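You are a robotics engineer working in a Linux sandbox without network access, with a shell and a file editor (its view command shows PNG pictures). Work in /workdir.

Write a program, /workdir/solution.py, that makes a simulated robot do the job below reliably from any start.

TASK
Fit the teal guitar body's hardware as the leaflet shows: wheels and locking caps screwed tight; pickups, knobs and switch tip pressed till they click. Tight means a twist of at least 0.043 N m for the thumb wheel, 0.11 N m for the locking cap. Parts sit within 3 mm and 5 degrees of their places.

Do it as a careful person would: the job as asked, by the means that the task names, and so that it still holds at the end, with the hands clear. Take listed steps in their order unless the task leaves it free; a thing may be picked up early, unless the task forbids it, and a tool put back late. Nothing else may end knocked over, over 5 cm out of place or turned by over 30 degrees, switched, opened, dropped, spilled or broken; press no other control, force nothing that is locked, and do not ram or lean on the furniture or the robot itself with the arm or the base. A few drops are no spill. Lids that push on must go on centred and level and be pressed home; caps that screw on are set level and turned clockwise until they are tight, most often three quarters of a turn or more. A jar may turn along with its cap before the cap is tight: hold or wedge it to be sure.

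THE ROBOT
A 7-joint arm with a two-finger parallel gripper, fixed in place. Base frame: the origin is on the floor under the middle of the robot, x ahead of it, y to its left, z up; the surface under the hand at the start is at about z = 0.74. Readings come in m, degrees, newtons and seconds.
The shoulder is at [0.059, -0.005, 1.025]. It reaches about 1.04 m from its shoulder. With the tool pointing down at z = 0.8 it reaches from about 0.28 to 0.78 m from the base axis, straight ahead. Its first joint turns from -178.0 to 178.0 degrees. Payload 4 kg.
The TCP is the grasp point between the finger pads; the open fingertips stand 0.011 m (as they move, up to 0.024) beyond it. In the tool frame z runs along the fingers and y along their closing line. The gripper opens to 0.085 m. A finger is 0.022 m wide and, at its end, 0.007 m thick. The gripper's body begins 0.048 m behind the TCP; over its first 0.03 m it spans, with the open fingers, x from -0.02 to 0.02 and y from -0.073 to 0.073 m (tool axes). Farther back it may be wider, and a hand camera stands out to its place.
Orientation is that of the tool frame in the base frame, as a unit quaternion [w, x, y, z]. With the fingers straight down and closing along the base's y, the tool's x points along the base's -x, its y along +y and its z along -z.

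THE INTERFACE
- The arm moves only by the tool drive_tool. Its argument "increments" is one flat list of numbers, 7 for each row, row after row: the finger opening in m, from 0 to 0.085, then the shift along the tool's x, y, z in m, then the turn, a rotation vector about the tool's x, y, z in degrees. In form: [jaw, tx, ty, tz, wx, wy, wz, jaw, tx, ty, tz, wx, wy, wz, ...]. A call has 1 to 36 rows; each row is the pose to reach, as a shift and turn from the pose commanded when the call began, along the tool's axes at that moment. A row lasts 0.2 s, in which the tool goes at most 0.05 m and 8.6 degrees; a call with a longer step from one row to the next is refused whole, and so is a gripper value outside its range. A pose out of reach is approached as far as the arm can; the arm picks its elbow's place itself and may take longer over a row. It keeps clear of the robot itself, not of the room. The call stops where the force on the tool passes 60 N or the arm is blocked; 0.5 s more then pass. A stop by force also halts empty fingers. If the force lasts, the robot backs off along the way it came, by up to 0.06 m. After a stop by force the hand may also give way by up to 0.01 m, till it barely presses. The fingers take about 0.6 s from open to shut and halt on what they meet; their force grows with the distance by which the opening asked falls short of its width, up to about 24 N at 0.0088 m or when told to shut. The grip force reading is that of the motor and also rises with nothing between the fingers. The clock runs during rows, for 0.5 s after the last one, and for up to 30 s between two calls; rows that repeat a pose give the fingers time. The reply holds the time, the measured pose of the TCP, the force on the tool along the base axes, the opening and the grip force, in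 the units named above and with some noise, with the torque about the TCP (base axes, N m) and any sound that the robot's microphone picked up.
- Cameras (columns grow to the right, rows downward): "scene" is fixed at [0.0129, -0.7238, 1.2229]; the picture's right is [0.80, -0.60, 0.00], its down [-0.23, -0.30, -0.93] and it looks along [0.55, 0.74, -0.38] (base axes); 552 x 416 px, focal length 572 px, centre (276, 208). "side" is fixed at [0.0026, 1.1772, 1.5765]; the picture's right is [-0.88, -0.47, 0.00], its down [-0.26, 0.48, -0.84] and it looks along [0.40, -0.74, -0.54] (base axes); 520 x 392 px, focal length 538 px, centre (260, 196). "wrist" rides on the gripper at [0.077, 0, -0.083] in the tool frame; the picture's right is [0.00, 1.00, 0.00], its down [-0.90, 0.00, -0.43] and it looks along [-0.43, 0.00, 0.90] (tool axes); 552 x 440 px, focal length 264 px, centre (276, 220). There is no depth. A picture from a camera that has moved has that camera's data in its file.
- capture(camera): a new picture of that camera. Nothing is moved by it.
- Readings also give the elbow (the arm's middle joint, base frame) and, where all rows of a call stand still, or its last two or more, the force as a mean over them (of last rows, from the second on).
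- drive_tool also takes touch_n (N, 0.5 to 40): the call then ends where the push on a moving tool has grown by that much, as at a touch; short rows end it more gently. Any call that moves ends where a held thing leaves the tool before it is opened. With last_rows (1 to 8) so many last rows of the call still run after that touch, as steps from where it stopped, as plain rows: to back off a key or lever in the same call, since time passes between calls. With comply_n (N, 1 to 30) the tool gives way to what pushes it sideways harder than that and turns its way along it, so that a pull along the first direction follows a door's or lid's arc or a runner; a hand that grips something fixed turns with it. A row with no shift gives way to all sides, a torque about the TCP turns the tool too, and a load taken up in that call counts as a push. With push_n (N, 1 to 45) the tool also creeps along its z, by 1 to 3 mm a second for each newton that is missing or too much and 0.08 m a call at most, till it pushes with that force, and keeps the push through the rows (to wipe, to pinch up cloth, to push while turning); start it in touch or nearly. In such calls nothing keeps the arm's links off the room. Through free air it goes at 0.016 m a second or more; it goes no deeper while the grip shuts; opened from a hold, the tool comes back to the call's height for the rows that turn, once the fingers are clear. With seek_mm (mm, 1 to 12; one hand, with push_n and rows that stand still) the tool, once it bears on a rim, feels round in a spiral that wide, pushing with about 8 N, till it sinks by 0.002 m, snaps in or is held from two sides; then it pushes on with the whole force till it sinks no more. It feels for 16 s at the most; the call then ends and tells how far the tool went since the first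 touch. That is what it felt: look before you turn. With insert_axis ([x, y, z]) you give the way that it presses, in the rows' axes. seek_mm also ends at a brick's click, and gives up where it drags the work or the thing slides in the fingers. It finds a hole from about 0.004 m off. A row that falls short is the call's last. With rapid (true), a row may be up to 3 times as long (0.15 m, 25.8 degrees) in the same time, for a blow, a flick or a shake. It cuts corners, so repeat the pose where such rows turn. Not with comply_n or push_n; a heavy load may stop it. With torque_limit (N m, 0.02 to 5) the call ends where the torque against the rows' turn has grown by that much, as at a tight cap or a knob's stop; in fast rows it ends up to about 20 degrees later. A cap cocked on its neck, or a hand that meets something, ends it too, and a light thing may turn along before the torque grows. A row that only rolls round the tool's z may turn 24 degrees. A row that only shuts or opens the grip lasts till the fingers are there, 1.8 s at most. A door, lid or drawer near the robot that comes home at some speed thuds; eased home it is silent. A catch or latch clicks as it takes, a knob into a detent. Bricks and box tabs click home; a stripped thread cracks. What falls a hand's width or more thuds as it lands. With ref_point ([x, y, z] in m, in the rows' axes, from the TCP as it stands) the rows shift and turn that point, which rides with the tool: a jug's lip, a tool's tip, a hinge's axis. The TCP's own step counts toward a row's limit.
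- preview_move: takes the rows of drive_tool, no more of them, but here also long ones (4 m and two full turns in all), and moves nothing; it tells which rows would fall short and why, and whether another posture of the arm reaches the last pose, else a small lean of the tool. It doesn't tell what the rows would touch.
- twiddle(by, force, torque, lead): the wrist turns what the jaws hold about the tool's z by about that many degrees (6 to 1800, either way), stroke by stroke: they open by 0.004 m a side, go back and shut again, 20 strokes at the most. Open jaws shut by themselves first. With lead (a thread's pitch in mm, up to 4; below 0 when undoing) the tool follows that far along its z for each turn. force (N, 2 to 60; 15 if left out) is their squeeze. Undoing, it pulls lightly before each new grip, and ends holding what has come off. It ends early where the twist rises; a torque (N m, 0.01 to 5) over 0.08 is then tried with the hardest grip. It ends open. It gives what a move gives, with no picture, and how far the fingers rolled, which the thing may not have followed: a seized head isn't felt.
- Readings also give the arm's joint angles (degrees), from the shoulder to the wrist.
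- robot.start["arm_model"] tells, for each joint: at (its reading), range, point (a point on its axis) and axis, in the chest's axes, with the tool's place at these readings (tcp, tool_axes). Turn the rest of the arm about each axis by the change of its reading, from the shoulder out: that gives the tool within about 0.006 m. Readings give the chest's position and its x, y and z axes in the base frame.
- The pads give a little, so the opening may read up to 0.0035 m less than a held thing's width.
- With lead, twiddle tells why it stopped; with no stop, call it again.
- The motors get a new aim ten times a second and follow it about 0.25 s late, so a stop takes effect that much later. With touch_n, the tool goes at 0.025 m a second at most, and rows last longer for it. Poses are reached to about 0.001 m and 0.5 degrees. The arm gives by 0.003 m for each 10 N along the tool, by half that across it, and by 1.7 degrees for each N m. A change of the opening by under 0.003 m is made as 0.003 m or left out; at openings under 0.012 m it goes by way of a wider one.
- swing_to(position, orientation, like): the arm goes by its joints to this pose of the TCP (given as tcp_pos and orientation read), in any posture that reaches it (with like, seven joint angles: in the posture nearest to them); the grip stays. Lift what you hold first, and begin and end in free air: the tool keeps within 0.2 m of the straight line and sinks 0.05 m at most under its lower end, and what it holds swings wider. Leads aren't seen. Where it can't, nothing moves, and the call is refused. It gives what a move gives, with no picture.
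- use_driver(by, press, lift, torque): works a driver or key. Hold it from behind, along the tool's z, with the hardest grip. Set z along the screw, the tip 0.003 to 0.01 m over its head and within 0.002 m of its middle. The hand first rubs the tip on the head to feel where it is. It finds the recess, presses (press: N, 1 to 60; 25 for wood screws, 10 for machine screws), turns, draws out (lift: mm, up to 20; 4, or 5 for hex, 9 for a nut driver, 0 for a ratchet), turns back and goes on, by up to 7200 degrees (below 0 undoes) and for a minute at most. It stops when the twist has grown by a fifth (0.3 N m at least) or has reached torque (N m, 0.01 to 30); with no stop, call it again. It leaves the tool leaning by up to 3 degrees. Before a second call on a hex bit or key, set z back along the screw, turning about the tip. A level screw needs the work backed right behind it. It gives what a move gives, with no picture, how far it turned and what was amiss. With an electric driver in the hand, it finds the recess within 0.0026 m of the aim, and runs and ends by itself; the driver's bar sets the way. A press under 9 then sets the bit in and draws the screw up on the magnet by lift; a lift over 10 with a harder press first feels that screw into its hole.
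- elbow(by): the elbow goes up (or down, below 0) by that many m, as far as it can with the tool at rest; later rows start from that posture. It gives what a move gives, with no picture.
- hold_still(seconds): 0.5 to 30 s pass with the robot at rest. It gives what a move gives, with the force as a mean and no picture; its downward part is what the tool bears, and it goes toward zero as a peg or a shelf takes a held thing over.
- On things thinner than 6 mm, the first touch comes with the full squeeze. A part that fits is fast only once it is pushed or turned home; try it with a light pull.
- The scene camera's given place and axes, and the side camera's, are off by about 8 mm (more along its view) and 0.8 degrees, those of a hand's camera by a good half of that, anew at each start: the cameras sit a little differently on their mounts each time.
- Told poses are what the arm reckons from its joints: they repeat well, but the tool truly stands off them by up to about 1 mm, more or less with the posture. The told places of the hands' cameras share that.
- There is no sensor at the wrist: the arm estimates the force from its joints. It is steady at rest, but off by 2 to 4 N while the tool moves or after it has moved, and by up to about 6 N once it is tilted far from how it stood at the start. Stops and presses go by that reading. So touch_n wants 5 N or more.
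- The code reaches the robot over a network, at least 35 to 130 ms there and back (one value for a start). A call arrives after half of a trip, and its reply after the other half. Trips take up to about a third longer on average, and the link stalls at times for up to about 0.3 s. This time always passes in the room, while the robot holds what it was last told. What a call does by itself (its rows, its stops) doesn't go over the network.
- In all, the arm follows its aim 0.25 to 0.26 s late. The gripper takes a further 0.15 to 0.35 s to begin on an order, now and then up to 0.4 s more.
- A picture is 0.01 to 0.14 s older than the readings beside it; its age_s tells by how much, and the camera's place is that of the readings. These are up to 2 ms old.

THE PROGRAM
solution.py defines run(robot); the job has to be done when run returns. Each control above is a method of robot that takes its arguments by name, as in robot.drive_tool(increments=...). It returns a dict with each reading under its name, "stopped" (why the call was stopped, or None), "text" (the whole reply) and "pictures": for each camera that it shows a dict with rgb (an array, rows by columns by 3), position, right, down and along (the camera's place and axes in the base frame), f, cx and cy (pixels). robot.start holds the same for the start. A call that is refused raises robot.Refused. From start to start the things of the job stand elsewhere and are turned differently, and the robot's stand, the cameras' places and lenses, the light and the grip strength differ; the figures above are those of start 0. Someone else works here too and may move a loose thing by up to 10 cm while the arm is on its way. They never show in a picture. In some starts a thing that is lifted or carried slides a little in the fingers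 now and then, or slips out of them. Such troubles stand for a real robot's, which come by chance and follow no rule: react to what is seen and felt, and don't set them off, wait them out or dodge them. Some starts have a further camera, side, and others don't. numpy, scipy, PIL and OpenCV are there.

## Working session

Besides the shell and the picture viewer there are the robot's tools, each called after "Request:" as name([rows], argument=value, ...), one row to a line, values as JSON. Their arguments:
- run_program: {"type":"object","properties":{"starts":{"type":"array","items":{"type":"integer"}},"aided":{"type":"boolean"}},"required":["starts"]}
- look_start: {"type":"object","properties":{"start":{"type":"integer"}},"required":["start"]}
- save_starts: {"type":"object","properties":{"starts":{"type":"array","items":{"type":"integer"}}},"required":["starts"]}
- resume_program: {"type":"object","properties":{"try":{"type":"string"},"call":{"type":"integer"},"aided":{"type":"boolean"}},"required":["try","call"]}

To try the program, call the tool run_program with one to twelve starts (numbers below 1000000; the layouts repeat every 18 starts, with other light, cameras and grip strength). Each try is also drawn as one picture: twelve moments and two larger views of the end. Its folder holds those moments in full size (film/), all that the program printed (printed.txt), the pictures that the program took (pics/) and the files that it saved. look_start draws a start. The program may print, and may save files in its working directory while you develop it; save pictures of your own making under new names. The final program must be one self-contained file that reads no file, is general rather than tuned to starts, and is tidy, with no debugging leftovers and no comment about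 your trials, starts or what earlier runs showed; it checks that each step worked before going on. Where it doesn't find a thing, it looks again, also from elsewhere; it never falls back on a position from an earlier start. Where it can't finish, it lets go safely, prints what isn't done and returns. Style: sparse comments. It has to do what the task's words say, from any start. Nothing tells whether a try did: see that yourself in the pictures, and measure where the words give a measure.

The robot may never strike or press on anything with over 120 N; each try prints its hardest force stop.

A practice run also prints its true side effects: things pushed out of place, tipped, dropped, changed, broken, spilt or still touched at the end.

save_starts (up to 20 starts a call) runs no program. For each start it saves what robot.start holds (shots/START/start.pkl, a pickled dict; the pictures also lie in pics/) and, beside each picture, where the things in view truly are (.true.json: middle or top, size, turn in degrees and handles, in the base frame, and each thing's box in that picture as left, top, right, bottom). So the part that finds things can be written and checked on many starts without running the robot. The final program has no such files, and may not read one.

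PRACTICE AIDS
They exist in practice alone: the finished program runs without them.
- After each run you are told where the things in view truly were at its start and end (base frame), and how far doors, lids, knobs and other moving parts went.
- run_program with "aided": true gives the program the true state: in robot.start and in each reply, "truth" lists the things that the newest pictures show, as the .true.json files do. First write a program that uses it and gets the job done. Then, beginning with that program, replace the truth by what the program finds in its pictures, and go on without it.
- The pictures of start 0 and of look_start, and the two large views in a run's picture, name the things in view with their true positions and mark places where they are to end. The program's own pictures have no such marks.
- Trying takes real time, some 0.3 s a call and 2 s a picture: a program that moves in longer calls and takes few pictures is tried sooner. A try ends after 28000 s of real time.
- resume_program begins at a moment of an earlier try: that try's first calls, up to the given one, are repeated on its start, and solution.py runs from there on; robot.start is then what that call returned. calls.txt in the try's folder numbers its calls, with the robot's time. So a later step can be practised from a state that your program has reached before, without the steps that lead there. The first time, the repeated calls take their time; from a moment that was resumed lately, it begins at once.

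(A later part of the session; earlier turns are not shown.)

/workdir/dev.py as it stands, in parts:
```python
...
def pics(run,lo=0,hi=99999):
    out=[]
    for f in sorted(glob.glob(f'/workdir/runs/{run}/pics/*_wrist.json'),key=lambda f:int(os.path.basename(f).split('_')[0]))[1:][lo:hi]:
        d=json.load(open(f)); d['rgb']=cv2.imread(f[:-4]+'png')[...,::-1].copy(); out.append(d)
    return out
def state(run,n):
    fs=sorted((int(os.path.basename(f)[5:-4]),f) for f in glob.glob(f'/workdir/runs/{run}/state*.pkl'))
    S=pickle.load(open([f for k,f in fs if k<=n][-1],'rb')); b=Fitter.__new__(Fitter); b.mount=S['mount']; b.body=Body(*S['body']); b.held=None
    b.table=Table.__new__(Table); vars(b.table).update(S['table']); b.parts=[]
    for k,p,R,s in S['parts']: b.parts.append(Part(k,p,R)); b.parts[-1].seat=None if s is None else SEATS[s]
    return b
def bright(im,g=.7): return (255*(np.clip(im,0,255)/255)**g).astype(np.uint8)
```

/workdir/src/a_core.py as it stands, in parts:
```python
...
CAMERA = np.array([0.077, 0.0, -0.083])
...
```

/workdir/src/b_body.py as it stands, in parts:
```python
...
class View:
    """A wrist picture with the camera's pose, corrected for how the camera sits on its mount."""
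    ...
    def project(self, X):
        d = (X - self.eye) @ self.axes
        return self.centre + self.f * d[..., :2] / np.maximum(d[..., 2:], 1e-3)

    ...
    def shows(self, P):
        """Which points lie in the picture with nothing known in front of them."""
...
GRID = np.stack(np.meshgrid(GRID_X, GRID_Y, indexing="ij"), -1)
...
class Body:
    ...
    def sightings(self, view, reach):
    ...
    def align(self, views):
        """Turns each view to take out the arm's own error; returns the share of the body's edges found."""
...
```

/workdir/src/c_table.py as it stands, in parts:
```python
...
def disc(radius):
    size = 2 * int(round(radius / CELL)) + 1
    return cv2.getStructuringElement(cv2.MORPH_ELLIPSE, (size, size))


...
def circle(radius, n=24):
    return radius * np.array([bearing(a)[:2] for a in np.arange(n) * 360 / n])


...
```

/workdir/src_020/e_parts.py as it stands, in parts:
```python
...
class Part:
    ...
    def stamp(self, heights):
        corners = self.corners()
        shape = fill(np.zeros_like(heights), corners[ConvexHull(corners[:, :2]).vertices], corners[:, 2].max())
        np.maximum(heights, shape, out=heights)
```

```bash
cd /workdir && cat src/b_body.py && cat t_dev.py && cat dev.py && cat sm.py
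```

```text
# ---------------------------------------------------------------- pictures

class View:
    """A wrist picture with the camera's pose, corrected for how the camera sits on its mount."""

    def __init__(self, picture, mount):
        self.image = picture["rgb"].astype(np.float32)
        axes = np.array([picture["right"], picture["down"], picture["along"]], float).T
        self.told = np.array(picture["position"], float), Rotation.from_matrix(axes).as_matrix()
        self.f = picture["f"]
        self.centre = np.array([picture["cx"], picture["cy"]]) - 0.5
        self.hand = self.scene = None
        self.remount(mount)

    def remount(self, mount):
        self.eye = self.told[0] + self.told[1] @ mount[:3]
        self.axes = self.told[1] @ spin(mount[3:])

    def project(self, X):
        d = (X - self.eye) @ self.axes
        return self.centre + self.f * d[..., :2] / np.maximum(d[..., 2:], 1e-3)

    def sample(self, q, image=None):
        image = self.image if image is None else image
        flat = q.reshape(-1, 2).astype(np.float32)
        grid = np.pad(flat, ((0, -len(flat) % 256), (0, 0))).reshape(-1, 256, 2)
        out = cv2.remap(image, grid, None, cv2.INTER_LINEAR, borderMode=cv2.BORDER_REPLICATE)
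        return out.reshape(-1, *image.shape[2:])[:len(flat)].reshape(q.shape[:-1] + image.shape[2:])

    def clear(self, q):
        """Which image points lie in the picture and off the open fingers."""
        u, v = np.abs(q[..., 0] - self.centre[0]), q[..., 1]
        limit = np.where(u < 68, 375, 250 + np.maximum(u - 135, 0) * 0.6)
        return (u < self.centre[0] - 4) & (v > 4) & (v < limit)

    def shows(self, P):
        """Which points lie in the picture with nothing known in front of them."""
        q = self.project(P)
        if self.hand is None:
            shown = self.clear(q)
        else:
            shown = (np.abs(q - self.centre) < self.centre - 4).all(1) & ~behind_fingers(self.eye, P, *self.hand)
        if self.scene is not None:
            ray = P[:, None] + unit(self.eye - P)[:, None] * (0.7 * MM * np.arange(1, 11)[:, None] ** 2)
            shown &= (ray[..., 2] > read_map(self.scene, ray) - 0.003).all(1)
        return shown

    def normals(self, P, T):
        """Image points and image normals of edge points with tangents T."""
        q = self.project(P)
        t = unit(self.project(P + 1e-4 * T) - q)
        return q, np.stack([t[..., 1], -t[..., 0]], -1)

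    def edges(self, q, n, reach, contrast):
        """The offset along n, and the strength, of the best edge near each image point."""
        s = np.arange(-reach - 1.5, reach + 1.51, 0.5)
        line = q[:, None] + n[:, None] * s[:, None]
        side = np.stack([-n[:, 1], n[:, 0]], -1)[:, None]
        profile = sum(self.sample(line + k * side) for k in (-1, 0, 1)) / 3
        g, s = contrast(profile[:, 2:] - profile[:, :-2], profile), s[1:-1]
        peak = np.zeros(g.shape, bool)
        peak[:, 2:-2] = (g[:, 2:-2] >= g[:, 1:-3]) & (g[:, 2:-2] >= g[:, 3:-1])
        worth = np.sqrt(np.maximum(g, 0)) * peak * np.exp(-0.5 * (s / reach) ** 2)
        k, i = np.clip(worth.argmax(1), 2, len(s) - 3), np.arange(len(q))
        w = np.maximum(g[i[:, None], k[:, None] + np.arange(-2, 3)] - 0.5 * g[i, k, None], 0)
        return s[k] + 0.5 * (w @ np.arange(-2, 3)) / (w.sum(1) + 1e-9), g[i, k] * (worth.max(1) > 0)


def tealness(rgb):
    return (rgb[..., 1] + rgb[..., 2]) / 2 - rgb[..., 0]


def solve(residuals, prior, stiffness, rounds=4, tolerance=0.6):
    """Robust Gauss-Newton; each parameter is also drawn towards its prior with a stiffness."""
    x = np.zeros(len(prior))
    r0 = residuals(x)
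    J = np.stack([(residuals(h) - r0) / 1e-5 for h in 1e-5 * np.eye(len(x))], 1)
    for _ in range(rounds):
        w = 1 / (1 + ((r0 + J @ x) / tolerance) ** 2)
        H = (J.T * w) @ J + np.diag(stiffness ** 2)
        x = np.linalg.solve(H, stiffness ** 2 * prior - (J.T * w) @ r0)
    return x, r0 + J @ x


# The table is mapped from above on this grid.
CELL = 1.5 * MM
GRID_X, GRID_Y = np.arange(0.15, 1.05, CELL), np.arange(-0.8, 0.8, CELL)
GRID = np.stack(np.meshgrid(GRID_X, GRID_Y, indexing="ij"), -1)


def to_cells(P):
    return (np.asarray(P)[..., :2] - (GRID_X[0], GRID_Y[0])) / CELL


def fill(canvas, outline, value):
    corners = np.round(to_cells(outline)[:, ::-1] * 16).astype(np.int32)
    return cv2.fillPoly(canvas, [corners], float(value), shift=4)


def from_above(view, z):
    """The picture laid on a level plane, and where that is valid."""
    q = view.project(np.dstack([GRID, np.full(GRID.shape[:2], z)]))
    return view.sample(q), view.clear(q)


# ---------------------------------------------------------------- the guitar body

# Body frame: on its top at the middle of the rear pickup's cavity, x towards the neck.
OUTLINE = MM * np.array([
    (201.9, 34.2), (205.2, 52.2), (208.0, 67.0), (207.5, 79.0), (203.3, 96.7), (195.1, 107.8),
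    (177.4, 117.9), (141.5, 125.5), (114.6, 121.6), (102.7, 118.4), (78.7, 111.4), (48.6, 101.9),
    (27.2, 104.7), (6.2, 114.1), (-11.8, 122.4), (-35.9, 133.7), (-77.7, 150.2), (-98.1, 151.9),
    (-109.3, 150.6), (-141.8, 141.7), (-156.3, 132.7), (-165.0, 125.8), (-176.4, 111.2),
    (-185.1, 96.4), (-191.2, 81.3), (-201.6, 42.9), (-203.2, 10.0), (-203.3, -2.0),
    (-200.6, -37.9), (-198.1, -55.8), (-191.0, -79.6), (-181.0, -103.4), (-169.9, -121.4),
    (-161.7, -129.6), (-155.7, -133.7), (-147.0, -139.3), (-132.0, -146.0), (-117.2, -151.0),
    (-93.4, -155.6), (-75.6, -155.3), (-45.7, -148.1), (-27.8, -141.3), (-6.6, -129.1),
    (26.4, -107.9), (41.4, -104.5), (50.5, -104.7), (62.6, -105.4), (86.7, -110.6),
    (113.6, -119.2), (143.4, -119.0), (164.5, -113.2), (175.3, -104.2), (177.0, -101.3),
    (176.5, -92.0), (169.9, -83.7), (155.0, -72.0), (146.7, -60.2), (144.2, -50.8),
    (146.6, -44.9), (155.3, -39.5), (173.5, -37.1), (182.5, -37.8),
    (194.0, -37.5), (200.0, -30.0), (202.0, 0.0)])
BODY_HEIGHT = 42 * MM
SWITCH = (154, 84)


def rectangle(x, y, length, width):
    return MM * np.array([(x + a * length / 2, y + b * width / 2)
                          for a, b in ((1, -1), (1, 1), (-1, 1), (-1, -1))])


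CAVITIES = [rectangle(0, 0, 39.6, 71.5), rectangle(92, 0, 39.6, 71.5)]
NECK_POCKET = rectangle(164.7, 0, 70, 56.3)


def lifted(P, z=0.0):
    return np.column_stack([P, np.full(len(P), z)])


def body_edges():
    """Points where the teal top ends, their outward normals, and which are on the outline."""
    rim = OUTLINE[:-3]  # The rest passes under the mouth of the neck pocket.
    s = np.r_[0, np.cumsum(norm(np.diff(rim, axis=0), axis=1))]
    curve, s = CubicSpline(s, rim), np.arange(0.004, s[-1], 0.006)
    P, N = [lifted(curve(s))], [lifted(unit(curve(s, 1))[:, ::-1] * (1, -1))]
    for corners, sides in ((CAVITIES[0], range(4)), (CAVITIES[1], range(4)), (NECK_POCKET, (1, 2, 3))):
        for k in sides:
            a, b = corners[k - 4], corners[k - 3]
            P.append(lifted(a + np.linspace(0.1, 0.9, 12)[:, None] * (b - a)))
            N.append(lifted(np.tile(unit(b - a)[::-1] * (-1, 1), (12, 1))))
    ring = np.array([bearing(a) for a in range(0, 360, 15)])
    P.append(MM * (17.3 * ring + (*SWITCH, 1)))
    N.append(-ring)
    P = np.vstack(P)
    return P, np.vstack(N), np.arange(len(P)) < len(s)


class Body:
    POINTS, NORMALS, OUTER = body_edges()

    def __init__(self, p, R):
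        self.p, self.R = p, R

    def at(self, x, y, z=0.0):
        return self.p + self.R @ (MM * np.array([x, y, z], float))

    def world(self, P):
        return lifted(P) @ self.R.T + self.p

    def sightings(self, view, reach):
        P, N = self.POINTS @ self.R.T + self.p, self.NORMALS @ self.R.T
        q, n = view.normals(P, np.cross(UP, N))
        n *= np.sign(((view.project(P + MM * N) - q) * n).sum(1))[:, None]
        use = view.shows(P) & (norm(P - view.eye, axis=1) < 0.45)
        use &= ~self.OUTER | (((view.eye - P) * N).sum(1) < 0)
        if not use.any():
            return self.POINTS[use], q[use], n[use], 0
        offset, strength = view.edges(q[use], n[use], reach, lambda d, _: -tealness(d))
        found = strength > 7
        return self.POINTS[use][found], (q[use] + n[use] * offset[:, None])[found], n[use][found], use.sum()

    def fit(self, views, reaches, mount=None):
        """Refines the body's pose, and the camera's mount if given."""
        for reach in reaches:
            seen = [self.sightings(view, reach) for view in views]

            def residuals(x):
                R, out = spin(x[3] * UP) @ self.R, []
                for view, (P, e, n, _) in zip(views, seen):
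                    if mount is not None:
                        view.remount(mount + x[4:])
                    out.append(((view.project(P @ R.T + self.p + x[:3]) - e) * n).sum(1))
                return np.concatenate(out)

            if mount is None:
                prior = np.zeros(4)
                stiffness = np.array([2000, 2000, 10000 if reach > 4 or len(views) < 3 else 300, 300.0])
            else:
                prior = np.r_[0, 0, TABLE + BODY_HEIGHT - self.p[2], 0, -mount]
                stiffness = np.r_[2000, 2000, 10000, 300.0, [300] * 3, [200] * 3]
            x, _ = solve(residuals, prior, stiffness, 8, max(0.4, reach / 4))
            self.p, self.R = self.p + x[:3], spin(x[3] * UP) @ self.R
            if mount is not None:
                mount += x[4:]
                for view in views:
                    view.remount(mount)

    def align(self, views):
        """Turns each view to take out the arm's own error; returns the share of the body's edges found."""
        found = expected = 0
        for view, reach in product(views, (4, 2)):
            P, e, n, count = self.sightings(view, reach)
            P, axes = P @ self.R.T + self.p, view.axes

            def residuals(x):
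                view.axes = axes @ spin(x)
                return ((view.project(P) - e) * n).sum(1)

            x, r = solve(residuals, np.zeros(3), np.full(3, 300.0), 8, reach / 4)
            view.axes = axes @ spin(x)
            found, expected = found + np.sum(np.abs(r) < 1), expected + count
        return found / expected if expected > 24 else 1.0


def find_body(views):
    """The body's rough pose from the teal patch that it makes on the table."""
    votes = np.zeros(GRID.shape[:2], np.float32)
    count = np.full(GRID.shape[:2], 1e-3, np.float32)
    for view in views:
        rgb, valid = from_above(view, TABLE + BODY_HEIGHT)
        votes += valid & (tealness(rgb) > 0.3 * rgb[..., 1] + 5)
        count += valid
    teal = cv2.morphologyEx((votes / count > 0.4).astype(np.uint8), cv2.MORPH_OPEN, np.ones((7, 7)))
    labels, found = ndimage.label(teal)
    if not found:
        return None
    teal = ndimage.binary_fill_holes(labels == 1 + np.bincount(labels.ravel())[1:].argmax())
    moments = cv2.moments(OUTLINE.astype(np.float32))
    middle = np.array([moments["m10"], moments["m01"], 0]) / moments["m00"]
    centre = np.r_[GRID[teal].mean(0), TABLE + BODY_HEIGHT]

    def overlap(body):
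        shape = fill(np.zeros(teal.shape, np.uint8), body.world(OUTLINE), 1) > 0
        return (shape & teal).sum() / (shape | teal).sum()

    best = max((Body(centre - turn(UP, a) @ middle, turn(UP, a)) for a in range(0, 360, 2)), key=overlap)
    return best if overlap(best) > 0.6 else None
# ---- development logging only
import pickle,traceback,time as _time
LOG=open('log.txt','w')
def log(*a): print(*a,file=LOG,flush=True)
def fmt(v,n=3):
    if isinstance(v,Part): return f"<{v.kind} {v.p.round(4).tolist()} T{v.tilt:.0f} s{v.score:.2f}>"
    if isinstance(v,Seat): return f"[{v.kind} {v.x},{v.y}]"
    if isinstance(v,Grasp): return f"G(straight={v.straight} tilt{angle_between(v.R[:,2],-UP):.0f} yaw{heading(v.R[:,0]):.0f} jaw{v.jaw} off{(v.offset*1e3).round(1).tolist()})"
    if isinstance(v,View): return 'V'
    if isinstance(v,np.ndarray): return str(v.round(4).tolist()) if v.size<4 else 'A'
    if isinstance(v,(list,tuple)): return '('+' '.join(fmt(x) for x in v[:6])+')'
    if isinstance(v,(float,np.floating)): return f"{v:.4f}"
    return str(v) if isinstance(v,(int,str,bool,np.bool_,type(None))) else '_'
class Spy:
    def __init__(s,r): s.r=r; s.start=r.start; s.Refused=r.Refused; s.n=0; s.pics=0; s.t=0; s.truth=[]; s.F=None
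    def __getattr__(s,n):
        def f(**k):
            d=getattr(s.r,n)(**k); s.n+=1
            if n=='capture': s.pics+=1; s.truth=d.get('truth',[])
            else:
                s.t=d['time']; ex=[l[:75] for l in d['text'].split('\n') if l.startswith(('heard','stopped','fingers rolled','row','fell'))]
                if n=='twiddle' or 'push_n' in k or any('changed by as much' not in l for l in ex): log('      !',n,k.get('push_n',''),d['tcp_pos'],d['grip_width'],d['wrist_force'],ex)
            return d
        return f
DEPTH=[0]
def trace(cls,name,extra=None):
    g=getattr(cls,name)
    def f(self,*a,**k):
        r=self.robot; head=f"{'  '*DEPTH[0]}c{r.n} p{r.pics} {name} {' '.join(fmt(x) for x in a)}"; DEPTH[0]+=1
        if name in ('fit','fetch','set_on','put_down','search','screw','recover','press_on_top'): log(head); head=None
        try: out=g(self,*a,**k)
        except Exception as e: log(f"{'  '*DEPTH[0]}{name} RAISED {type(e).__name__} {e}",'' if isinstance(e,(Trouble,Unfinished)) else traceback.format_exc()); raise
        finally: DEPTH[0]-=1
        if head: log(head,'->',fmt(out),extra(self,*a) if extra else '')
        return out
    setattr(cls,name,f)
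def state(s): pickle.dump(dict(mount=s.mount,body=(s.body.p,s.body.R),parts=[(p.kind,p.p,p.R,p.seat and SEATS.index(p.seat)) for p in s.parts],table={k:(v.astype(np.float32) if v.dtype==float else v) for k,v in vars(s.table).items()}),open(f'state{s.robot.n}.pkl','wb'))
def rel(s,*a):
    if not s.held: return ''
    d=(s.held_pose()[0]-s.body.p)@s.body.R*1e3; q=min(SEATS,key=lambda q:norm(d[:2]-(q.x,q.y))); o=s.body.R@(d-(q.x,q.y,0))@s.arm.R
    return f"tool xy {o[:2].round(1)} h {d[2]-s.held.shape.height*500:.1f} F{s.arm.reply['wrist_force']}" if norm(o[:2])<6 else ''
for n in ('fit','fetch','set_on','put_down','search','screw','recover','press_on_top','look_at','look_in_hand','rise','drag','lay_over'): trace(Fitter,n)
trace(Fitter,'pick',lambda s,*a:f"w{s.arm.width} j{np.round(s.arm.joints).tolist()}"); trace(Fitter,'feel_down',rel)
EV=[None]; _ev=evidence
def evidence(*a):
    r=_ev(*a); EV[0]=(r[0],a[2],angle_between(a[3][:,2],UP)); return r
trace(Fitter,'height_on',lambda s,seat:fmt((EV[0][0],((EV[0][1]-seat.pose(s.body)[0])/MM).round(1),EV[0][2])))
trace(Fitter,'map_table',lambda s:(state(s),fmt(s.body.p),(s.mount*1e3).round(1).tolist()))
_fit=Fitter.fit
def fit2(s,seat):
    if DEV.get('states'): state(s)
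    _fit(s,seat)
Fitter.fit=fit2
SH=[1]; _bf=Body.align
def bf(*a):
    SH[0]=_bf(*a); return SH[0]
Body.align=bf
_mb=Fitter.measure_body
def mb(s,v,*a,**k):
    p=s.body.p; ok=_mb(s,v,*a,**k)
    if not ok or norm(s.body.p-p)>.0015 or SH[0]<.72: log('      body',ok,round(SH[0],2),((s.body.p-p)*1e3).round(1))
    return ok
Fitter.measure_body=mb
DEV={'states':True}
_run=run
def run(robot):
    spy=Spy(robot); t=_time.time()
    try: _run(spy)
    except Exception: log(traceback.format_exc()); print(traceback.format_exc()[-400:])
    log('END',spy.n,spy.pics,spy.t,round(_time.time()-t))
import pickle,glob,time,sys
from mont import mont,crop
exec('\n\n'.join(open(f).read() for f in sorted(glob.glob('/workdir/src/*.py'))))
def data(s): return pickle.load(open(glob.glob(f'/workdir/runs/00[56]_start{s}/data.pkl')[0],'rb'))
import json,os
def pics(run,lo=0,hi=99999):
    out=[]
    for f in sorted(glob.glob(f'/workdir/runs/{run}/pics/*_wrist.json'),key=lambda f:int(os.path.basename(f).split('_')[0]))[1:][lo:hi]:
        d=json.load(open(f)); d['rgb']=cv2.imread(f[:-4]+'png')[...,::-1].copy(); out.append(d)
    return out
def state(run,n):
    fs=sorted((int(os.path.basename(f)[5:-4]),f) for f in glob.glob(f'/workdir/runs/{run}/state*.pkl'))
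    S=pickle.load(open([f for k,f in fs if k<=n][-1],'rb')); b=Fitter.__new__(Fitter); b.mount=S['mount']; b.body=Body(*S['body']); b.held=None
    b.table=Table.__new__(Table); vars(b.table).update(S['table']); b.parts=[]
    for k,p,R,s in S['parts']: b.parts.append(Part(k,p,R)); b.parts[-1].seat=None if s is None else SEATS[s]
    return b
def bright(im,g=.7): return (255*(np.clip(im,0,255)/255)**g).astype(np.uint8)
import sys,re,glob
for run in sorted(glob.glob(f'/workdir/runs/{sys.argv[1]}_start*')):
    L=open(run+'/log.txt').read(); fits=re.findall(r' fit \[',L)
    ev=[]
    n=lambda s:len(re.findall(s,L))
    hs=[(k,h) for k,h in re.findall(r'height_on \[([a-z ]+) [^]]*\] -> (\S+)',L) if h=='None']
    probes=[len(re.findall(r'feel_down.*tool xy',b)) for b in re.split(r' set_on ',L)[1:]]
    print(run.split('/')[-1][4:],L.strip().split('\n')[-1],'| seats',len(fits),'maps',n('map_table'),'looks',n('look_at'),'empty',n(r'look_at.*-> \(\) '),'pickF',n(r'pick .*-> False'),'put',n(r'put_down \n'),'drops',n('!.*left the tool'),'recover',n(r'recover'),'ontop',n('press_on_top'),'hNone',hs,'probes',max(probes or [0]),'|',open(run+'/printed.txt').read().strip()[:150])
```

```bash
cd /workdir && ls runs | tail -30 && ls runs/028_start316 && grep -n "twiddle" runs/028_start316/printed.txt | cut -c1-400 | head -30
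```

```text
020_start204
020_start205
020_start206
020_start207
020_start208
020_start209
020_start210
020_start211
021_start204
022_start204
023_start205
024_start210
025_start205
025_start206
026_start205
026_start209
027_start205
027_start209
028_start306
028_start307
028_start308
028_start311
028_start312
028_start313
028_start314
028_start316
028_start318
028_start319
028_start321
028_start322
calls.txt
film
film.png
log.txt
pics
printed.txt
solution.py
state279.pkl
state313.pkl
state396.pkl
state441.pkl
state468.pkl
state500.pkl
state536.pkl
state621.pkl
state649.pkl
state677.pkl
state742.pkl
state78.pkl
state794.pkl
state824.pkl
state861.pkl
```

```bash
cd /workdir && grep -n "twiddle" runs/028_start316/log.txt | cut -c1-330; echo; grep -n "twiddle" runs/028_start306/log.txt | cut -c1-330; echo; grep -n twiddle runs/020_start208/log.txt | cut -c1-330; grep -n -A2 twiddle runs/028_start316/calls.txt | head -30 | cut -c1-300
```

```text
29:      ! twiddle  [0.6322, -0.0188, 0.8086] 0.0311 [-0.9, -0.3, 1.1] ['fingers rolled: 910.0']
30:      ! twiddle  [0.6319, -0.0189, 0.8079] 0.0308 [1.1, -1.1, -0.7] ['fingers rolled: 144.0', 'stopped: the twist at the wrist rose to the torque asked for']
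31:      ! twiddle  [0.632, -0.0189, 0.808] 0.0317 [-0.5, -1.0, 0.1] ['fingers rolled: 2.0', 'stopped: the twist at the wrist rose to the torque asked for']
50:      ! twiddle  [0.558, -0.0186, 0.807] 0.0317 [0.9, -0.7, 1.8] ['fingers rolled: 814.0', 'stopped: the twist at the wrist rose to the torque asked for']
51:      ! twiddle  [0.558, -0.0184, 0.807] 0.0317 [0.5, -1.0, 1.2] ['fingers rolled: 25.0']
84:      ! twiddle  [0.6357, 0.0293, 0.8244] 0.0281 [1.0, -1.7, -0.4] ['fingers rolled: 910.0']
85:      ! twiddle  [0.6359, 0.0293, 0.8235] 0.0275 [-1.4, -0.8, 1.6] ['fingers rolled: 144.0', 'stopped: the twist at the wrist rose to the torque asked for']
86:      ! twiddle  [0.6359, 0.0294, 0.8236] 0.0275 [-1.3, -1.6, 1.4] ['fingers rolled: 1.0', 'stopped: the twist at the wrist rose to the torque asked for']
113:      ! twiddle  [0.554, 0.0295, 0.8249] 0.0265 [0.7, -2.9, 0.0] ['fingers rolled: 920.0']
114:      ! twiddle  [0.554, 0.0295, 0.8242] 0.0268 [0.0, -1.2, 1.2] ['fingers rolled: 144.0', 'stopped: the twist at the wrist rose to the torque asked for']
115:      ! twiddle  [0.5537, 0.0294, 0.8242] 0.0275 [1.0, -2.2, 0.9] ['fingers rolled: 1.0', 'stopped: the twist at the wrist rose to the torque asked for']

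32:      ! twiddle  [0.6597, 0.1928, 0.8128] 0.0312 [-0.2, -1.7, 0.1] ['fingers rolled: 900.0']
33:      ! twiddle  [0.6596, 0.1933, 0.8125] 0.0307 [0.8, -2.2, 0.6] ['fingers rolled: 144.0', 'stopped: the twist at the wrist rose to the torque asked for']
34:      ! twiddle  [0.6596, 0.193, 0.8126] 0.0317 [-1.3, -2.9, 0.1] ['fingers rolled: 2.0', 'stopped: the twist at the wrist rose to the torque asked for']
49:      ! twiddle  [0.5858, 0.1917, 0.8124] 0.0312 [0.6, -2.2, 2.5] ['fingers rolled: 910.0']
50:      ! twiddle  [0.5857, 0.1919, 0.812] 0.0305 [-0.2, -2.0, 0.6] ['fingers rolled: 144.0', 'stopped: the twist at the wrist rose to the torque asked for']
51:      ! twiddle  [0.5856, 0.1917, 0.8122] 0.0317 [-0.1, -1.8, 1.2] ['fingers rolled: 1.0', 'stopped: the twist at the wrist rose to the torque asked for']
88:      ! twiddle  [0.6633, 0.2411, 0.8274] 0.0276 [0.5, -0.9, 0.8] ['fingers rolled: 900.0']
89:      ! twiddle  [0.6628, 0.2408, 0.8275] 0.0264 [0.3, -3.7, 1.0] ['fingers rolled: 193.0', 'stopped: the twist at the wrist rose to the torque asked for']
90:      ! twiddle  [0.663, 0.2407, 0.8275] 0.0269 [-1.3, -1.3, 1.1] ['fingers rolled: 25.0']
103:      ! twiddle  [0.5803, 0.2388, 0.8274] 0.0281 [-0.5, -2.6, 0.9] ['fingers rolled: 910.0']
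104:      ! twiddle  [0.5816, 0.2392, 0.8276] 0.0276 [0.2, 0.1, 1.5] ['fingers rolled: 193.0', 'stopped: the twist at the wrist rose to the torque asked for']
105:      ! twiddle  [0.5818, 0.239, 0.8277] 0.0269 [-0.3, -0.9, -0.2] ['fingers rolled: 25.0']

56:      ! twiddle  [0.6316, -0.0211, 0.8127] 0.0307 [0.4, 2.8, 0.1] ['fingers rolled: 910.0']
57:      ! twiddle  [0.6321, -0.0213, 0.8137] 0.0304 [0.3, 0.8, -0.5] ['fingers rolled: 144.0', 'stopped: the twist at the wrist rose to the torque asked for']
58:      ! twiddle  [0.6323, -0.0209, 0.8138] 0.0317 [-0.3, -0.9, -1.3] ['fingers rolled: 2.0', 'stopped: the twist at the wrist rose to the torque asked for']
79:      ! twiddle  [0.6336, -0.0217, 0.8127] 0.0317 [-0.6, 1.5, 0.0] ['fingers rolled: 2.0', 'stopped: the twist at the wrist rose to the torque asked for']
80:      ! twiddle  [0.6337, -0.0221, 0.8128] 0.0317 [0.4, 2.3, 1.2] ['fingers rolled: 2.0', 'stopped: the twist at the wrist rose to the torque asked for']
85:      ! twiddle  [0.6308, -0.0204, 0.82] 0.0314 [-0.8, 0.1, 1.1] ['fingers rolled: 910.0']
86:      ! twiddle  [0.6313, -0.0217, 0.8214] 0.0307 [-1.8, 1.3, -0.6] ['fingers rolled: 900.0']
87:      ! twiddle  [0.6317, -0.0223, 0.8268] 0.0 [-0.5, 1.6, -0.8] ['fingers rolled: 540.0', 'stopped: the grip shut on nothing']
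91:      ! twiddle  [0.6324, -0.0208, 0.8176] 0.0314 [0.4, 0.6, -1.2] ['fingers rolled: 910.0']
92:      ! twiddle  [0.6316, -0.0212, 0.8185] 0.0314 [0.4, 1.6, 0.0] ['fingers rolled: 900.0']
93:      ! twiddle  [0.6317, -0.0211, 0.8211] 0.0307 [0.3, 0.0, 0.0] ['fingers rolled: 900.0']
94:      ! twiddle  [0.6328, -0.0211, 0.8269] 0.0 [1.2, -0.3, -0.3] ['fingers rolled: 360.0', 'stopped: the grip shut on nothing']
98:      ! twiddle  [0.6328, -0.0207, 0.8189] 0.0314 [-0.3, -2.2, -0.2] ['fingers rolled: 910.0']
99:      ! twiddle  [0.6324, -0.0213, 0.8211] 0.0307 [-1.0, 0.9, 1.3] ['fingers rolled: 900.0']
100:      ! twiddle  [0.6341, -0.0174, 0.8269] 0.0 [0.7, -1.7, -0.3] ['fingers rolled: 720.0', 'stopped: the grip shut on nothing']
104:      ! twiddle  [0.633, -0.0208, 0.8187] 0.0317 [-0.1, 0.6, -1.8] ['fingers rolled: 910.0']
105:      ! twiddle  [0.6321, -0.0214, 0.8213] 0.0307 [-0.1, 0.4, 0.3] ['fingers rolled: 900.0']
106:      ! twiddle  [0.6327, -0.0205, 0.827] 0.0 [1.0, 1.1, 0.9] ['fingers rolled: 720.0', 'stopped: the grip shut on nothing']
110:      ! twiddle  [0.6326, -0.0207, 0.8188] 0.0317 [0.4, 0.6, -0.3] ['fingers rolled: 910.0']
111:      ! twiddle  [0.6321, -0.0218, 0.8185] 0.0317 [-0.1, 1.3, -0.8] ['fingers rolled: 900.0']
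112:      ! twiddle  [0.6322, -0.0216, 0.8207] 0.0317 [-0.7, -0.4, -1.6] ['fingers rolled: 900.0']
113:      ! twiddle  [0.6325, -0.0217, 0.823] 0.0317 [-0.8, 1.6, -0.7] ['fingers rolled: 900.0']
117:      ! twiddle  [0.6329, -0.0213, 0.8194] 0.0317 [0.8, -0.4, -1.0] ['fingers rolled: 910.0']
118:      ! twiddle  [0.6313, -0.0211, 0.8198] 0.0314 [-0.9, 0.7, 0.3] ['fingers rolled: 900.0']
119:      ! twiddle  [0.6324, -0.0215, 0.8228] 0.0317 [-0.5, 0.3, -0.1] ['fingers rolled: 900.0']
120:      ! twiddle  [0.6329, -0.0197, 0.8269] 0.0 [0.8, 2.4, 1.1] ['fingers rolled: 0.0', 'stopped: the grip shut on nothing']
125:      ! twiddle  [0.6319, -0.0216, 0.8202] 0.0314 [-0.5, 0.2, 0.5] ['fingers rolled: 910.0']
126:      ! twiddle  [0.6323, -0.0216, 0.8217] 0.0314 [0.9, 0.2, -0.6] ['fingers rolled: 900.0']
127:      ! twiddle  [0.6339, -0.0229, 0.8266] 0.0 [1.0, 1.5, 3.0] ['fingers rolled: 360.0', 'stopped: the grip shut on nothing']
131:      ! twiddle  [0.6333, -0.0221, 0.8203] 0.0307 [-0.2, 1.2, -0.6] ['fingers rolled: 910.0']
132:      ! twiddle  [0.6323, -0.0212, 0.8229] 0.0304 [1.1, 1.4, 0.1] ['fingers rolled: 900.0']
133:      ! twiddle  [0.6336, -0.0198, 0.8276] 0.0 [-1.2, 0.9, 0.1] ['fingers rolled: 0.0', 'stopped: the grip shut on nothing']
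137:      ! twiddle  [0.6327, -0.0217, 0.8196] 0.0307 [0.2, 0.6, -0.7] ['fingers rolled: 910.0']
138:      ! twiddle  [0.6321, -0.0219, 0.8222] 0.0301 [1.2, 0.4, -0.5] ['fingers rolled: 900.0']
139:      ! twiddle  [0.6342, -0.024, 0.8268] 0.0 [-0.1, 1.7, -0.6] ['fingers rolled: 180.0', 'stopped: the grip shut on nothing']
143:      ! twiddle  [0.6333, -0.0217, 0.8178] 0.0314 [-1.0, 0.5, -1.7] ['fingers rolled: 910.0']
144:      ! twiddle  [0.633, -0.0214, 0.8202] 0.0307 [-0.4, 0.6, 0.1] ['fingers rolled: 900.0']
145:      ! twiddle  [0.6332, -0.0218, 0.8232] 0.0304 [0.8, 1.5, -0.1] ['fingers rolled: 900.0']
146:      ! twiddle  [0.6336, -0.0228, 0.8268] 0.0 [1.2, 0.1, 0.3] ['fingers rolled: 0.0', 'stopped: the grip shut on nothing']
548:      ! twiddle  [0.559, -0.021, 0.8136] 0.0317 [-2.2, 3.2, -1.7] ['fingers rolled: 920.0']
549:      ! twiddle  [0.5596, -0.0206, 0.8177] 0.0045 [-0.5, 1.5, -1.3] ['fingers rolled: 143.0', 'stopped: the grip shut on nothing']
556:      ! twiddle  [0.5598, -0.0212, 0.8103] 0.0317 [-0.7, 3.7, 0.7] ['fingers rolled: 2.0', 'stopped: the twist at the wrist rose to the torque asked for']
557:      ! twiddle  [0.56, -0.0214, 0.8104] 0.032 [-0.5, 2.3, 0.9] ['fingers rolled: 11.0', 'stopped: the twist at the wrist rose to the torque asked for']
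601:      ! twiddle  [0.6373, 0.0267, 0.8277] 0.0275 [-1.4, 2.8, 0.5] ['fingers rolled: 910.0']
602:      ! twiddle  [0.6374, 0.0265, 0.8281] 0.0275 [-0.2, 2.0, 0.0] ['fingers rolled: 143.0', 'stopped: the twist at the wrist rose to the torque asked for']
603:      ! twiddle  [0.6374, 0.0267, 0.8282] 0.0262 [-0.8, 2.6, 0.5] ['fingers rolled: 2.0', 'stopped: the twist at the wrist rose to the torque asked for']
631:      ! twiddle  [0.5559, 0.0269, 0.8275] 0.0275 [-2.4, 1.8, -0.3] ['fingers rolled: 920.0']
632:      ! twiddle  [0.5558, 0.0274, 0.8278] 0.0269 [-1.1, 2.2, -0.8] ['fingers rolled: 144.0', 'stopped: the twist at the wrist rose to the torque asked for']
633:      ! twiddle  [0.5558, 0.0274, 0.8279] 0.0275 [-1.2, 2.5, 0.4] ['fingers rolled: 1.0', 'stopped: the twist at the wrist rose to the torque asked for']
296:296 529.6 s twiddle
297:297 555.3 s twiddle
298:298 566.7 s twiddle
299-299 567.9 s drive_tool
300-300 568.7 s drive_tool
--
425:425 815.9 s twiddle
426:426 821.4 s twiddle
427-427 822.6 s drive_tool
428-428 823.4 s drive_tool
--
519:519 1028.2 s twiddle
520:520 1053.8 s twiddle
521:521 1066.5 s twiddle
522-522 1067.6 s drive_tool
523-523 1068.4 s drive_tool
--
604:604 1254.2 s twiddle
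605:605 1279.7 s twiddle
606:606 1291.1 s twiddle
607-607 1292.8 s drive_tool
608-608 1294.3 s drive_tool
```

```bash
cd /workdir && cat t_tq.py | head -60; grep -h "twiddle" runs/0[12]*/log.txt | grep -o "'stopped[^']*'" | sed 's/[0-9.]\+/N/g' | sort | uniq -c
```

```text
def run(robot):
    a=Arm(robot); p0=a.p.copy()
    def yaw():
        T=robot.capture(camera='scene')['truth']+robot.capture(camera='wrist')['truth']
        t=min([t for t in T if t['name'] in('thumb wheel','locking cap')],key=lambda t:norm(np.array(t['centre'][:2])-p0[:2])); return t['name'],t['yaw']
    n,y=yaw(); print(n,y)
    for T in ((.043,.06,.07,.085,.1,.13,.16,.2,.25,.32,.4) if 'wheel' in n else (.11,.15,.18,.22,.27,.33,.4,.5,.65)):
        d=a.read(robot.twiddle(by=90,force=15,torque=T,lead=.8))
        print(T,yaw()[1],[l[:60] for l in d['text'].split('\n') if l.startswith(('heard','stopped','fingers rolled'))])
        if 'crack' in d['text']: break
     10 'stopped: the grip shut on nothing'
    434 'stopped: the twist at the wrist rose to the torque asked for'
```

```bash
cd /workdir && grep -l "fingers rolled" runs/*/printed.txt | head -20; for f in $(grep -l "^0.043\|^0.11 " runs/*/printed.txt); do echo $f; cat $f | cut -c1-200; done
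```

```text
runs/012_start11/printed.txt
runs/013_start11/printed.txt
runs/012_start11/printed.txt
thumb wheel -119.0
0.043 -122.0 ['fingers rolled: 0.0', 'stopped: the twist at the wrist rose to the torque asked for']
0.06 -122.0 ['fingers rolled: 2.0', 'stopped: the twist at the wrist rose to the torque asked for']
0.07 -123.0 ['fingers rolled: 2.0', 'stopped: the twist at the wrist rose to the torque asked for']
0.085 -124.0 ['fingers rolled: 2.0', 'stopped: the twist at the wrist rose to the torque asked for']
0.1 -123.0 ['fingers rolled: 9.0', 'stopped: the twist at the wrist rose to the torque asked for']
0.13 -122.0 ['fingers rolled: 2.0', 'stopped: the twist at the wrist rose to the torque asked for']
0.16 -125.0 ['fingers rolled: 2.0', 'stopped: the twist at the wrist rose to the torque asked for']
0.2 -124.0 ['fingers rolled: 21.0', 'stopped: the twist at the wrist rose to the torque asked for']
0.25 -123.0 ['fingers rolled: 20.0', 'stopped: the twist at the wrist rose to the torque asked for']
0.32 -123.0 ['fingers rolled: 9.0', 'stopped: the twist at the wrist rose to the torque asked for']
0.4 -125.0 ['fingers rolled: 47.0', 'stopped: the twist at the wrist rose to the torque asked for']
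runs/013_start11/printed.txt
locking cap -70.0
0.11 -76.0 ['fingers rolled: 1.0', 'stopped: the twist at the wrist rose to the torque asked for']
0.15 -76.0 ['fingers rolled: 1.0', 'stopped: the twist at the wrist rose to the torque asked for']
0.18 -76.0 ['fingers rolled: 1.0', 'stopped: the twist at the wrist rose to the torque asked for']
0.22 -76.0 ['fingers rolled: 2.0', 'stopped: the twist at the wrist rose to the torque asked for']
0.27 -79.0 ['fingers rolled: 51.0', 'stopped: the twist at the wrist rose to the torque asked for']
0.33 -80.0 ['fingers rolled: 90.0']
0.4 -81.0 ['fingers rolled: 90.0']
0.5 -82.0 ['fingers rolled: 90.0']
0.65 -83.0 ['fingers rolled: 90.0']
```

```bash
cd /workdir && sed -n 36,58p runs/028_start316/log.txt | cut -c1-260; grep -n "twiddle" runs/014_start52/log.txt | cut -c1-200
```

```text
    c315 p99 pick <thumb wheel [0.7808, 0.0702, 0.7445] T0 s0.91> G(straight=False tilt20 yaw5 jaw0.035 off[-8.3, 0.0, 21.7]) -> False w0.0347 j[5.0, 57.0, -2.0, 65.0, 3.0, 39.0, -2.0]
    c318 p100 look_at [0.7808, 0.0702, 0.7445] -> () 
    c339 p107 search _ [0.7808, 0.0702, 0.7445]
        c339 p107 rise  -> None 
      c339 p107 map_table  -> None (None, '[0.5963, -0.067, 0.7816]', [-1.7, 4.8, 0.6, 0.4, 1.0, 5.1])
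      c396 p125 look_at [0.7425, 0.1465, 0.751] 0.0000 -> (<thumb wheel [0.7464, 0.1471, 0.7444] T0 s0.86>) 
      c412 p130 feel_down [0.7464, 0.1471, 0.7659] 0.0040 7 -> -0.0004 
    c408 p129 pick <thumb wheel [0.7464, 0.1471, 0.7444] T0 s0.86> G(straight=True tilt0 yaw9 jaw0.035 off[0.0, 0.0, 21.5]) -> True w0.0209 j[10.0, 72.0, -6.0, 34.0, 6.0, 74.0, -4.0]
  c414 p130 set_on [thumb wheel -48,-37]
    c414 p130 look_in_hand  -> (V -0.0003 0.9315) 
    c417 p131 look_in_hand  -> (V -0.0001 0.9475) 
    c420 p132 feel_down [0.5577, -0.0195, 0.8086] -> 0.0032 tool xy [ 0.4 -0.6] h 4.9 F[-0.3, -0.8, 6.3]
  c422 p132 screw [thumb wheel -48,-37] 0.0047
    c423 p132 feel_down [0.5579, -0.0195, 0.812] 0.0040 7 -> -0.0018 
      ! twiddle  [0.558, -0.0186, 0.807] 0.0317 [0.9, -0.7, 1.8] ['fingers rolled: 814.0', 'stopped: the twist at the wrist rose to the torque asked for']
      ! twiddle  [0.558, -0.0184, 0.807] 0.0317 [0.5, -1.0, 1.2] ['fingers rolled: 25.0']
  c429 p132 height_on [thumb wheel -48,-37] -> 0.0034 (0.9233 [0.0, -0.1, 1.1] 0.7739)
c441 p136 fit [saddle bridge -48,0]
  c441 p136 fetch saddle bridge
      c445 p137 feel_down [0.492, 0.2453, 0.7756] 0.0040 7 -> -0.0002 
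    c441 p136 pick <saddle bridge [0.492, 0.2453, 0.7557] T0 s0.80> G(straight=True tilt0 yaw-10 jaw0.028 off[0.0, 0.0, 19.9]) -> True w0.014 j[34.0, 44.0, 7.0, 96.0, -8.0, 40.0, -32.0]
  c447 p137 set_on [saddle bridge -48,0]
    c447 p137 look_in_hand  -> (V -0.0002 0.6745) 
28:      ! twiddle  [0.6405, 0.1704, 0.8127] 0.0312 [1.7, -1.2, -1.0] ['fingers rolled: 16.0', 'stopped: the twist at the wrist rose to the torque asked for']
29:      ! twiddle  [0.6405, 0.1703, 0.8126] 0.0312 [0.9, 0.7, -1.0] ['fingers rolled: 25.0']
34:      ! twiddle  [0.64, 0.1705, 0.8113] 0.0312 [0.0, 2.0, 1.8] ['fingers rolled: 900.0']
35:      ! twiddle  [0.6398, 0.1705, 0.8119] 0.0307 [2.3, 0.4, 0.3] ['fingers rolled: 120.0', 'stopped: the twist at the wrist rose to the torque asked for']
36:      ! twiddle  [0.6398, 0.1706, 0.8121] 0.0319 [2.8, 1.1, 0.3] ['fingers rolled: 1.0', 'stopped: the twist at the wrist rose to the torque asked for']
49:      ! twiddle  [0.5658, 0.1702, 0.8109] 0.0312 [1.0, 0.2, 0.2] ['fingers rolled: 920.0']
50:      ! twiddle  [0.5656, 0.1702, 0.8109] 0.0307 [0.8, 0.3, -0.4] ['fingers rolled: 120.0', 'stopped: the twist at the wrist rose to the torque asked for']
51:      ! twiddle  [0.5656, 0.1704, 0.8109] 0.0319 [0.5, 0.3, -0.6] ['fingers rolled: 1.0', 'stopped: the twist at the wrist rose to the torque asked for']
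89:      ! twiddle  [0.644, 0.2187, 0.8267] 0.0281 [2.3, 0.8, 0.5] ['fingers rolled: 900.0']
90:      ! twiddle  [0.6434, 0.2187, 0.8269] 0.0276 [1.1, 0.1, -0.6] ['fingers rolled: 193.0', 'stopped: the twist at the wrist rose to the torque asked for']
91:      ! twiddle  [0.6435, 0.2187, 0.8268] 0.0271 [-0.1, 0.7, -0.5] ['fingers rolled: 25.0']
104:      ! twiddle  [0.562, 0.2183, 0.8243] 0.0281 [-0.2, -0.2, 0.5] ['fingers rolled: 910.0']
105:      ! twiddle  [0.5613, 0.2179, 0.824] 0.0276 [1.5, 1.2, 1.0] ['fingers rolled: 163.0', 'stopped: the twist at the wrist rose to the torque asked for']
106:      ! twiddle  [0.5615, 0.2182, 0.824] 0.0271 [1.7, 0.6, 0.5] ['fingers rolled: 25.0']
```

```bash
cd /workdir && grep -n "body False" -B4 -A3 runs/028_start3*/log.txt | cut -c1-220 | head -90; grep -h " body True" runs/028_start3*/log.txt | sort | awk '{print $3}' | sort -n | tr '\n' ' '; sed -n 1,200p src/e_parts.py | grep -n "grip\|KINDS" 
```

```text
runs/028_start306/log.txt-184-    c746 p186 pick <tone knob [0.5285, 0.4138, 0.756] T0 s0.73> G(straight=True tilt0 yaw46 jaw0.039 off[0.0, 0.0, 19.9]) -> True w0.0247 j[43.0, 58.0, 3.0, 63.0, -2.0, 59.0, 6.0]
runs/028_start306/log.txt-185-  c752 p187 set_on [tone knob -134,-121]
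runs/028_start306/log.txt-186-    c752 p187 look_in_hand  -> (V 0.0002 0.7592) 
runs/028_start306/log.txt-187-    c755 p188 look_in_hand  -> (V 0.0000 0.8082) 
runs/028_start306/log.txt:188:      body False 0.48 [0. 0. 0.]
runs/028_start306/log.txt-189-    c757 p189 put_down 
runs/028_start306/log.txt-190-      c758 p189 feel_down [0.5283, 0.4153, 0.7709] -> 0.0048 
runs/028_start306/log.txt-191-    c761 p189 search 
--
runs/028_start306/log.txt-198-    c832 p211 pick <tone knob [0.5289, 0.4149, 0.7557] T0 s0.75> G(straight=True tilt0 yaw49 jaw0.039 off[0.0, 0.0, 19.9]) -> True w0.0247 j[29.0, 62.0, -28.0, 62.0, 28.0, 63.0, -9.0]
runs/028_start306/log.txt-199-  c838 p212 set_on [tone knob -134,-121]
runs/028_start306/log.txt-200-    c838 p212 look_in_hand  -> (V 0.0000 0.7992) 
runs/028_start306/log.txt-201-    c841 p213 look_in_hand  -> (V -0.0004 0.8592) 
runs/028_start306/log.txt:202:      body False 0.48 [0. 0. 0.]
runs/028_start306/log.txt-203-    c843 p214 put_down 
runs/028_start306/log.txt-204-      c844 p214 feel_down [0.5011, 0.4691, 0.7709] -> 0.0047 
runs/028_start306/log.txt-205-    c847 p214 search 
--
runs/028_start306/log.txt-212-    c918 p236 pick <tone knob [0.5022, 0.4679, 0.7557] T0 s0.73> G(straight=True tilt0 yaw51 jaw0.039 off[0.0, 0.0, 19.9]) -> True w0.0247 j[38.0, 63.0, -23.0, 57.0, 23.0, 64.0, -7.0]
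runs/028_start306/log.txt-213-  c924 p237 set_on [tone knob -134,-121]
runs/028_start306/log.txt-214-    c924 p237 look_in_hand  -> (V -0.0000 0.7483) 
runs/028_start306/log.txt-215-    c927 p238 look_in_hand  -> (V 0.0001 0.8201) 
runs/028_start306/log.txt:216:      body False 0.43 [0. 0. 0.]
runs/028_start306/log.txt-217-    c929 p239 put_down 
runs/028_start306/log.txt-218-      c930 p239 feel_down [0.5642, 0.4241, 0.7704] -> 0.0047 
runs/028_start306/log.txt-219-    c933 p239 search 
--
runs/028_start311/log.txt-164-    c717 p194 pick <tone knob [0.3568, 0.4692, 0.747] T0 s0.75> G(straight=True tilt0 yaw61 jaw0.039 off[0.0, 0.0, 19.9]) -> True w0.0248 j[50.0, 52.0, -13.0, 82.0, 14.0, 48.0, -7.0]
runs/028_start311/log.txt-165-  c723 p195 set_on [tone knob -134,-121]
runs/028_start311/log.txt-166-    c723 p195 look_in_hand  -> (V 0.0002 0.6831) 
runs/028_start311/log.txt-167-    c726 p196 look_in_hand  -> (V 0.0000 0.8676) 
runs/028_start311/log.txt:168:      body False 0.35 [0. 0. 0.]
runs/028_start311/log.txt-169-    c728 p197 put_down 
runs/028_start311/log.txt-170-      c729 p197 feel_down [0.3564, 0.3155, 0.7708] -> 0.0047 
runs/028_start311/log.txt-171-    c732 p197 search 
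--
runs/028_start311/log.txt-178-    c803 p219 pick <tone knob [0.3575, 0.3162, 0.7561] T0 s0.76> G(straight=True tilt0 yaw45 jaw0.039 off[0.0, 0.0, 19.9]) -> True w0.0248 j[28.0, 43.0, -29.0, 108.0, 33.0, 38.0, -32.0]
runs/028_start311/log.txt-179-  c809 p220 set_on [tone knob -134,-121]
runs/028_start311/log.txt-180-    c809 p220 look_in_hand  -> (V -0.0002 0.8704) 
runs/028_start311/log.txt-181-    c812 p221 look_in_hand  -> (V -0.0001 0.8974) 
runs/028_start311/log.txt:182:      body False 0.42 [0. 0. 0.]
runs/028_start311/log.txt-183-    c814 p222 put_down 
runs/028_start311/log.txt-184-      c815 p222 feel_down [0.429, 0.316, 0.7707] -> 0.0053 
runs/028_start311/log.txt-185-    c818 p222 search 
0.5 0.5 0.62 0.65 0.67 0.69 0.92 46:    def __init__(self, prisms, rings, width, grip, painted=1, sure=0.57, flats=None):
58:        self.grip = MM * np.linspace(*grip, 12) - self.height / 2
112:WHEEL = turned_part(10.3, 8, 0.1, [(0, 2.5), (8, 2.5)], grip=(1.5, 8))
113:CAP = turned_part(8.8, 14, 0.8, [(0, 3.3)], grip=(3, 13))
114:KNOB = turned_part(12.3, 14, 0.75, [(0, 3.3), (14.4, 7)], grip=(3, 13))
115:TIP = turned_part(5.9, 17, 0.8, [(0, 2.3)], grip=(3, 16))
117:             [], 13.7, 74, 8.9, 2.6, grip=(2, 8.6), flats=(8.9, (43, -43)))
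120:                17.6, 82, 11.9, 3.2, grip=(2.5, 10), flats=(12, (0, 20, -20, 40, -40)))
129:KINDS = {"thumb wheel": (WHEEL, BRASS, 2), "saddle bridge": (BRIDGE, CHROME, 1),
137:        self.kind, self.shape, self.score = kind, KINDS[kind][0], score
```

```bash
cd /workdir && export OMP_NUM_THREADS=1 OPENBLAS_NUM_THREADS=1 && cat > t53.py <<'E'
from dev import *
ims=[]
for run,call,k in (('028_start306',752,188),('028_start311',723,196)):
    b=state(run,call); pic=pics(run,k,k+1)[0]; v=View(pic,b.mount)
    R=np.array([pic['right'],pic['down'],pic['along']]).T
    Rc=np.array([[0,1,0],[-.9,0,-.43],[-.43,0,.9]]).T; Rc=Rotation.from_matrix(Rc).as_matrix()
    Rt=R@Rc.T; p=np.array(pic['position'])-Rt@CAMERA
    v.hand=p,Rt,.0247
    b.held=None
    scene=np.zeros(GRID.shape[:2],np.float32)
    for part in b.parts: part.stamp(scene)
    Part('tone knob',p+Rt@[0,0,.0199],np.eye(3)).stamp(scene)
    v.scene=cv2.dilate(scene,disc(.003))
    body=b.body
    P,N=body.POINTS@body.R.T+body.p,body.NORMALS@body.R.T
    use=v.shows(P)&(norm(P-v.eye,axis=1)<.45)&(~body.OUTER|(((v.eye-P)*N).sum(1)<0))
    im=cv2.resize(bright(v.image),None,fx=2,fy=2)
    Pf,e,n,c=body.sightings(v,4); print(c,len(e),body.align([v]))
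    for q in v.project(P[use]): cv2.circle(im,tuple(int(x) for x in q*2+.5),2,(255,0,0),-1)
    for q in e: cv2.circle(im,tuple(int(x) for x in q*2+.5),2,(255,255,0),-1)
    ims.append(im)
cv2.imwrite('v/b.png',np.hstack(ims)[...,::-1])
E
python3 t53.py; sed -n 40,70p src/e_parts.py
```

```text
23 10 0.45652173913043476
24 11 0.375
    return np.array([(centre + radius * n, np.cross(facing, n), facing, facing, 0 * UP) for n in spokes])


class Shape:
    """Prisms with rings marked on them, given in mm from the underside and kept in m from the middle."""

    def __init__(self, prisms, rings, width, grip, painted=1, sure=0.57, flats=None):
        edges, self.solids, corners = zip(*prisms)
        self.width, self.round, self.sure = width * MM, len(prisms) == 1, sure
        self.painted = sum(map(len, edges[:painted]))
        P, self.T, self.A, self.B, smooth = np.moveaxis(np.vstack([*edges, *rings]), 1, 0)
        self.smooth = smooth.any(1)
        self.covered = np.array([self.blocked(P, d) & (not self.round) for d in SIGHTS])
        corners = MM * np.vstack(corners)
        self.height = corners[:, 2].max()
        self.P = MM * P - self.height / 2 * UP
        self.hull = corners[ConvexHull(corners).vertices] - self.height / 2 * UP
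        self.reach = norm(self.hull, axis=1).max()
        self.grip = MM * np.linspace(*grip, 12) - self.height / 2
        # Where jaws can close from the underside to the top: the thickness there, and places along the part.
        self.flats = (MM * flats[0], MM * np.array(flats[1])) if flats else (self.height, np.zeros(1))

    def blocked(self, P, direction):
        hit = np.zeros(len(P), bool)
        for normals, offsets in self.solids:
            rate = normals @ direction
            t = (offsets - 0.3 - P @ normals.T) / rate
            hit |= np.maximum(t[:, rate < 0].max(1), 0) < t[:, rate > 0].min(1)
        return hit

    def visible(self, p, R, eye):
```

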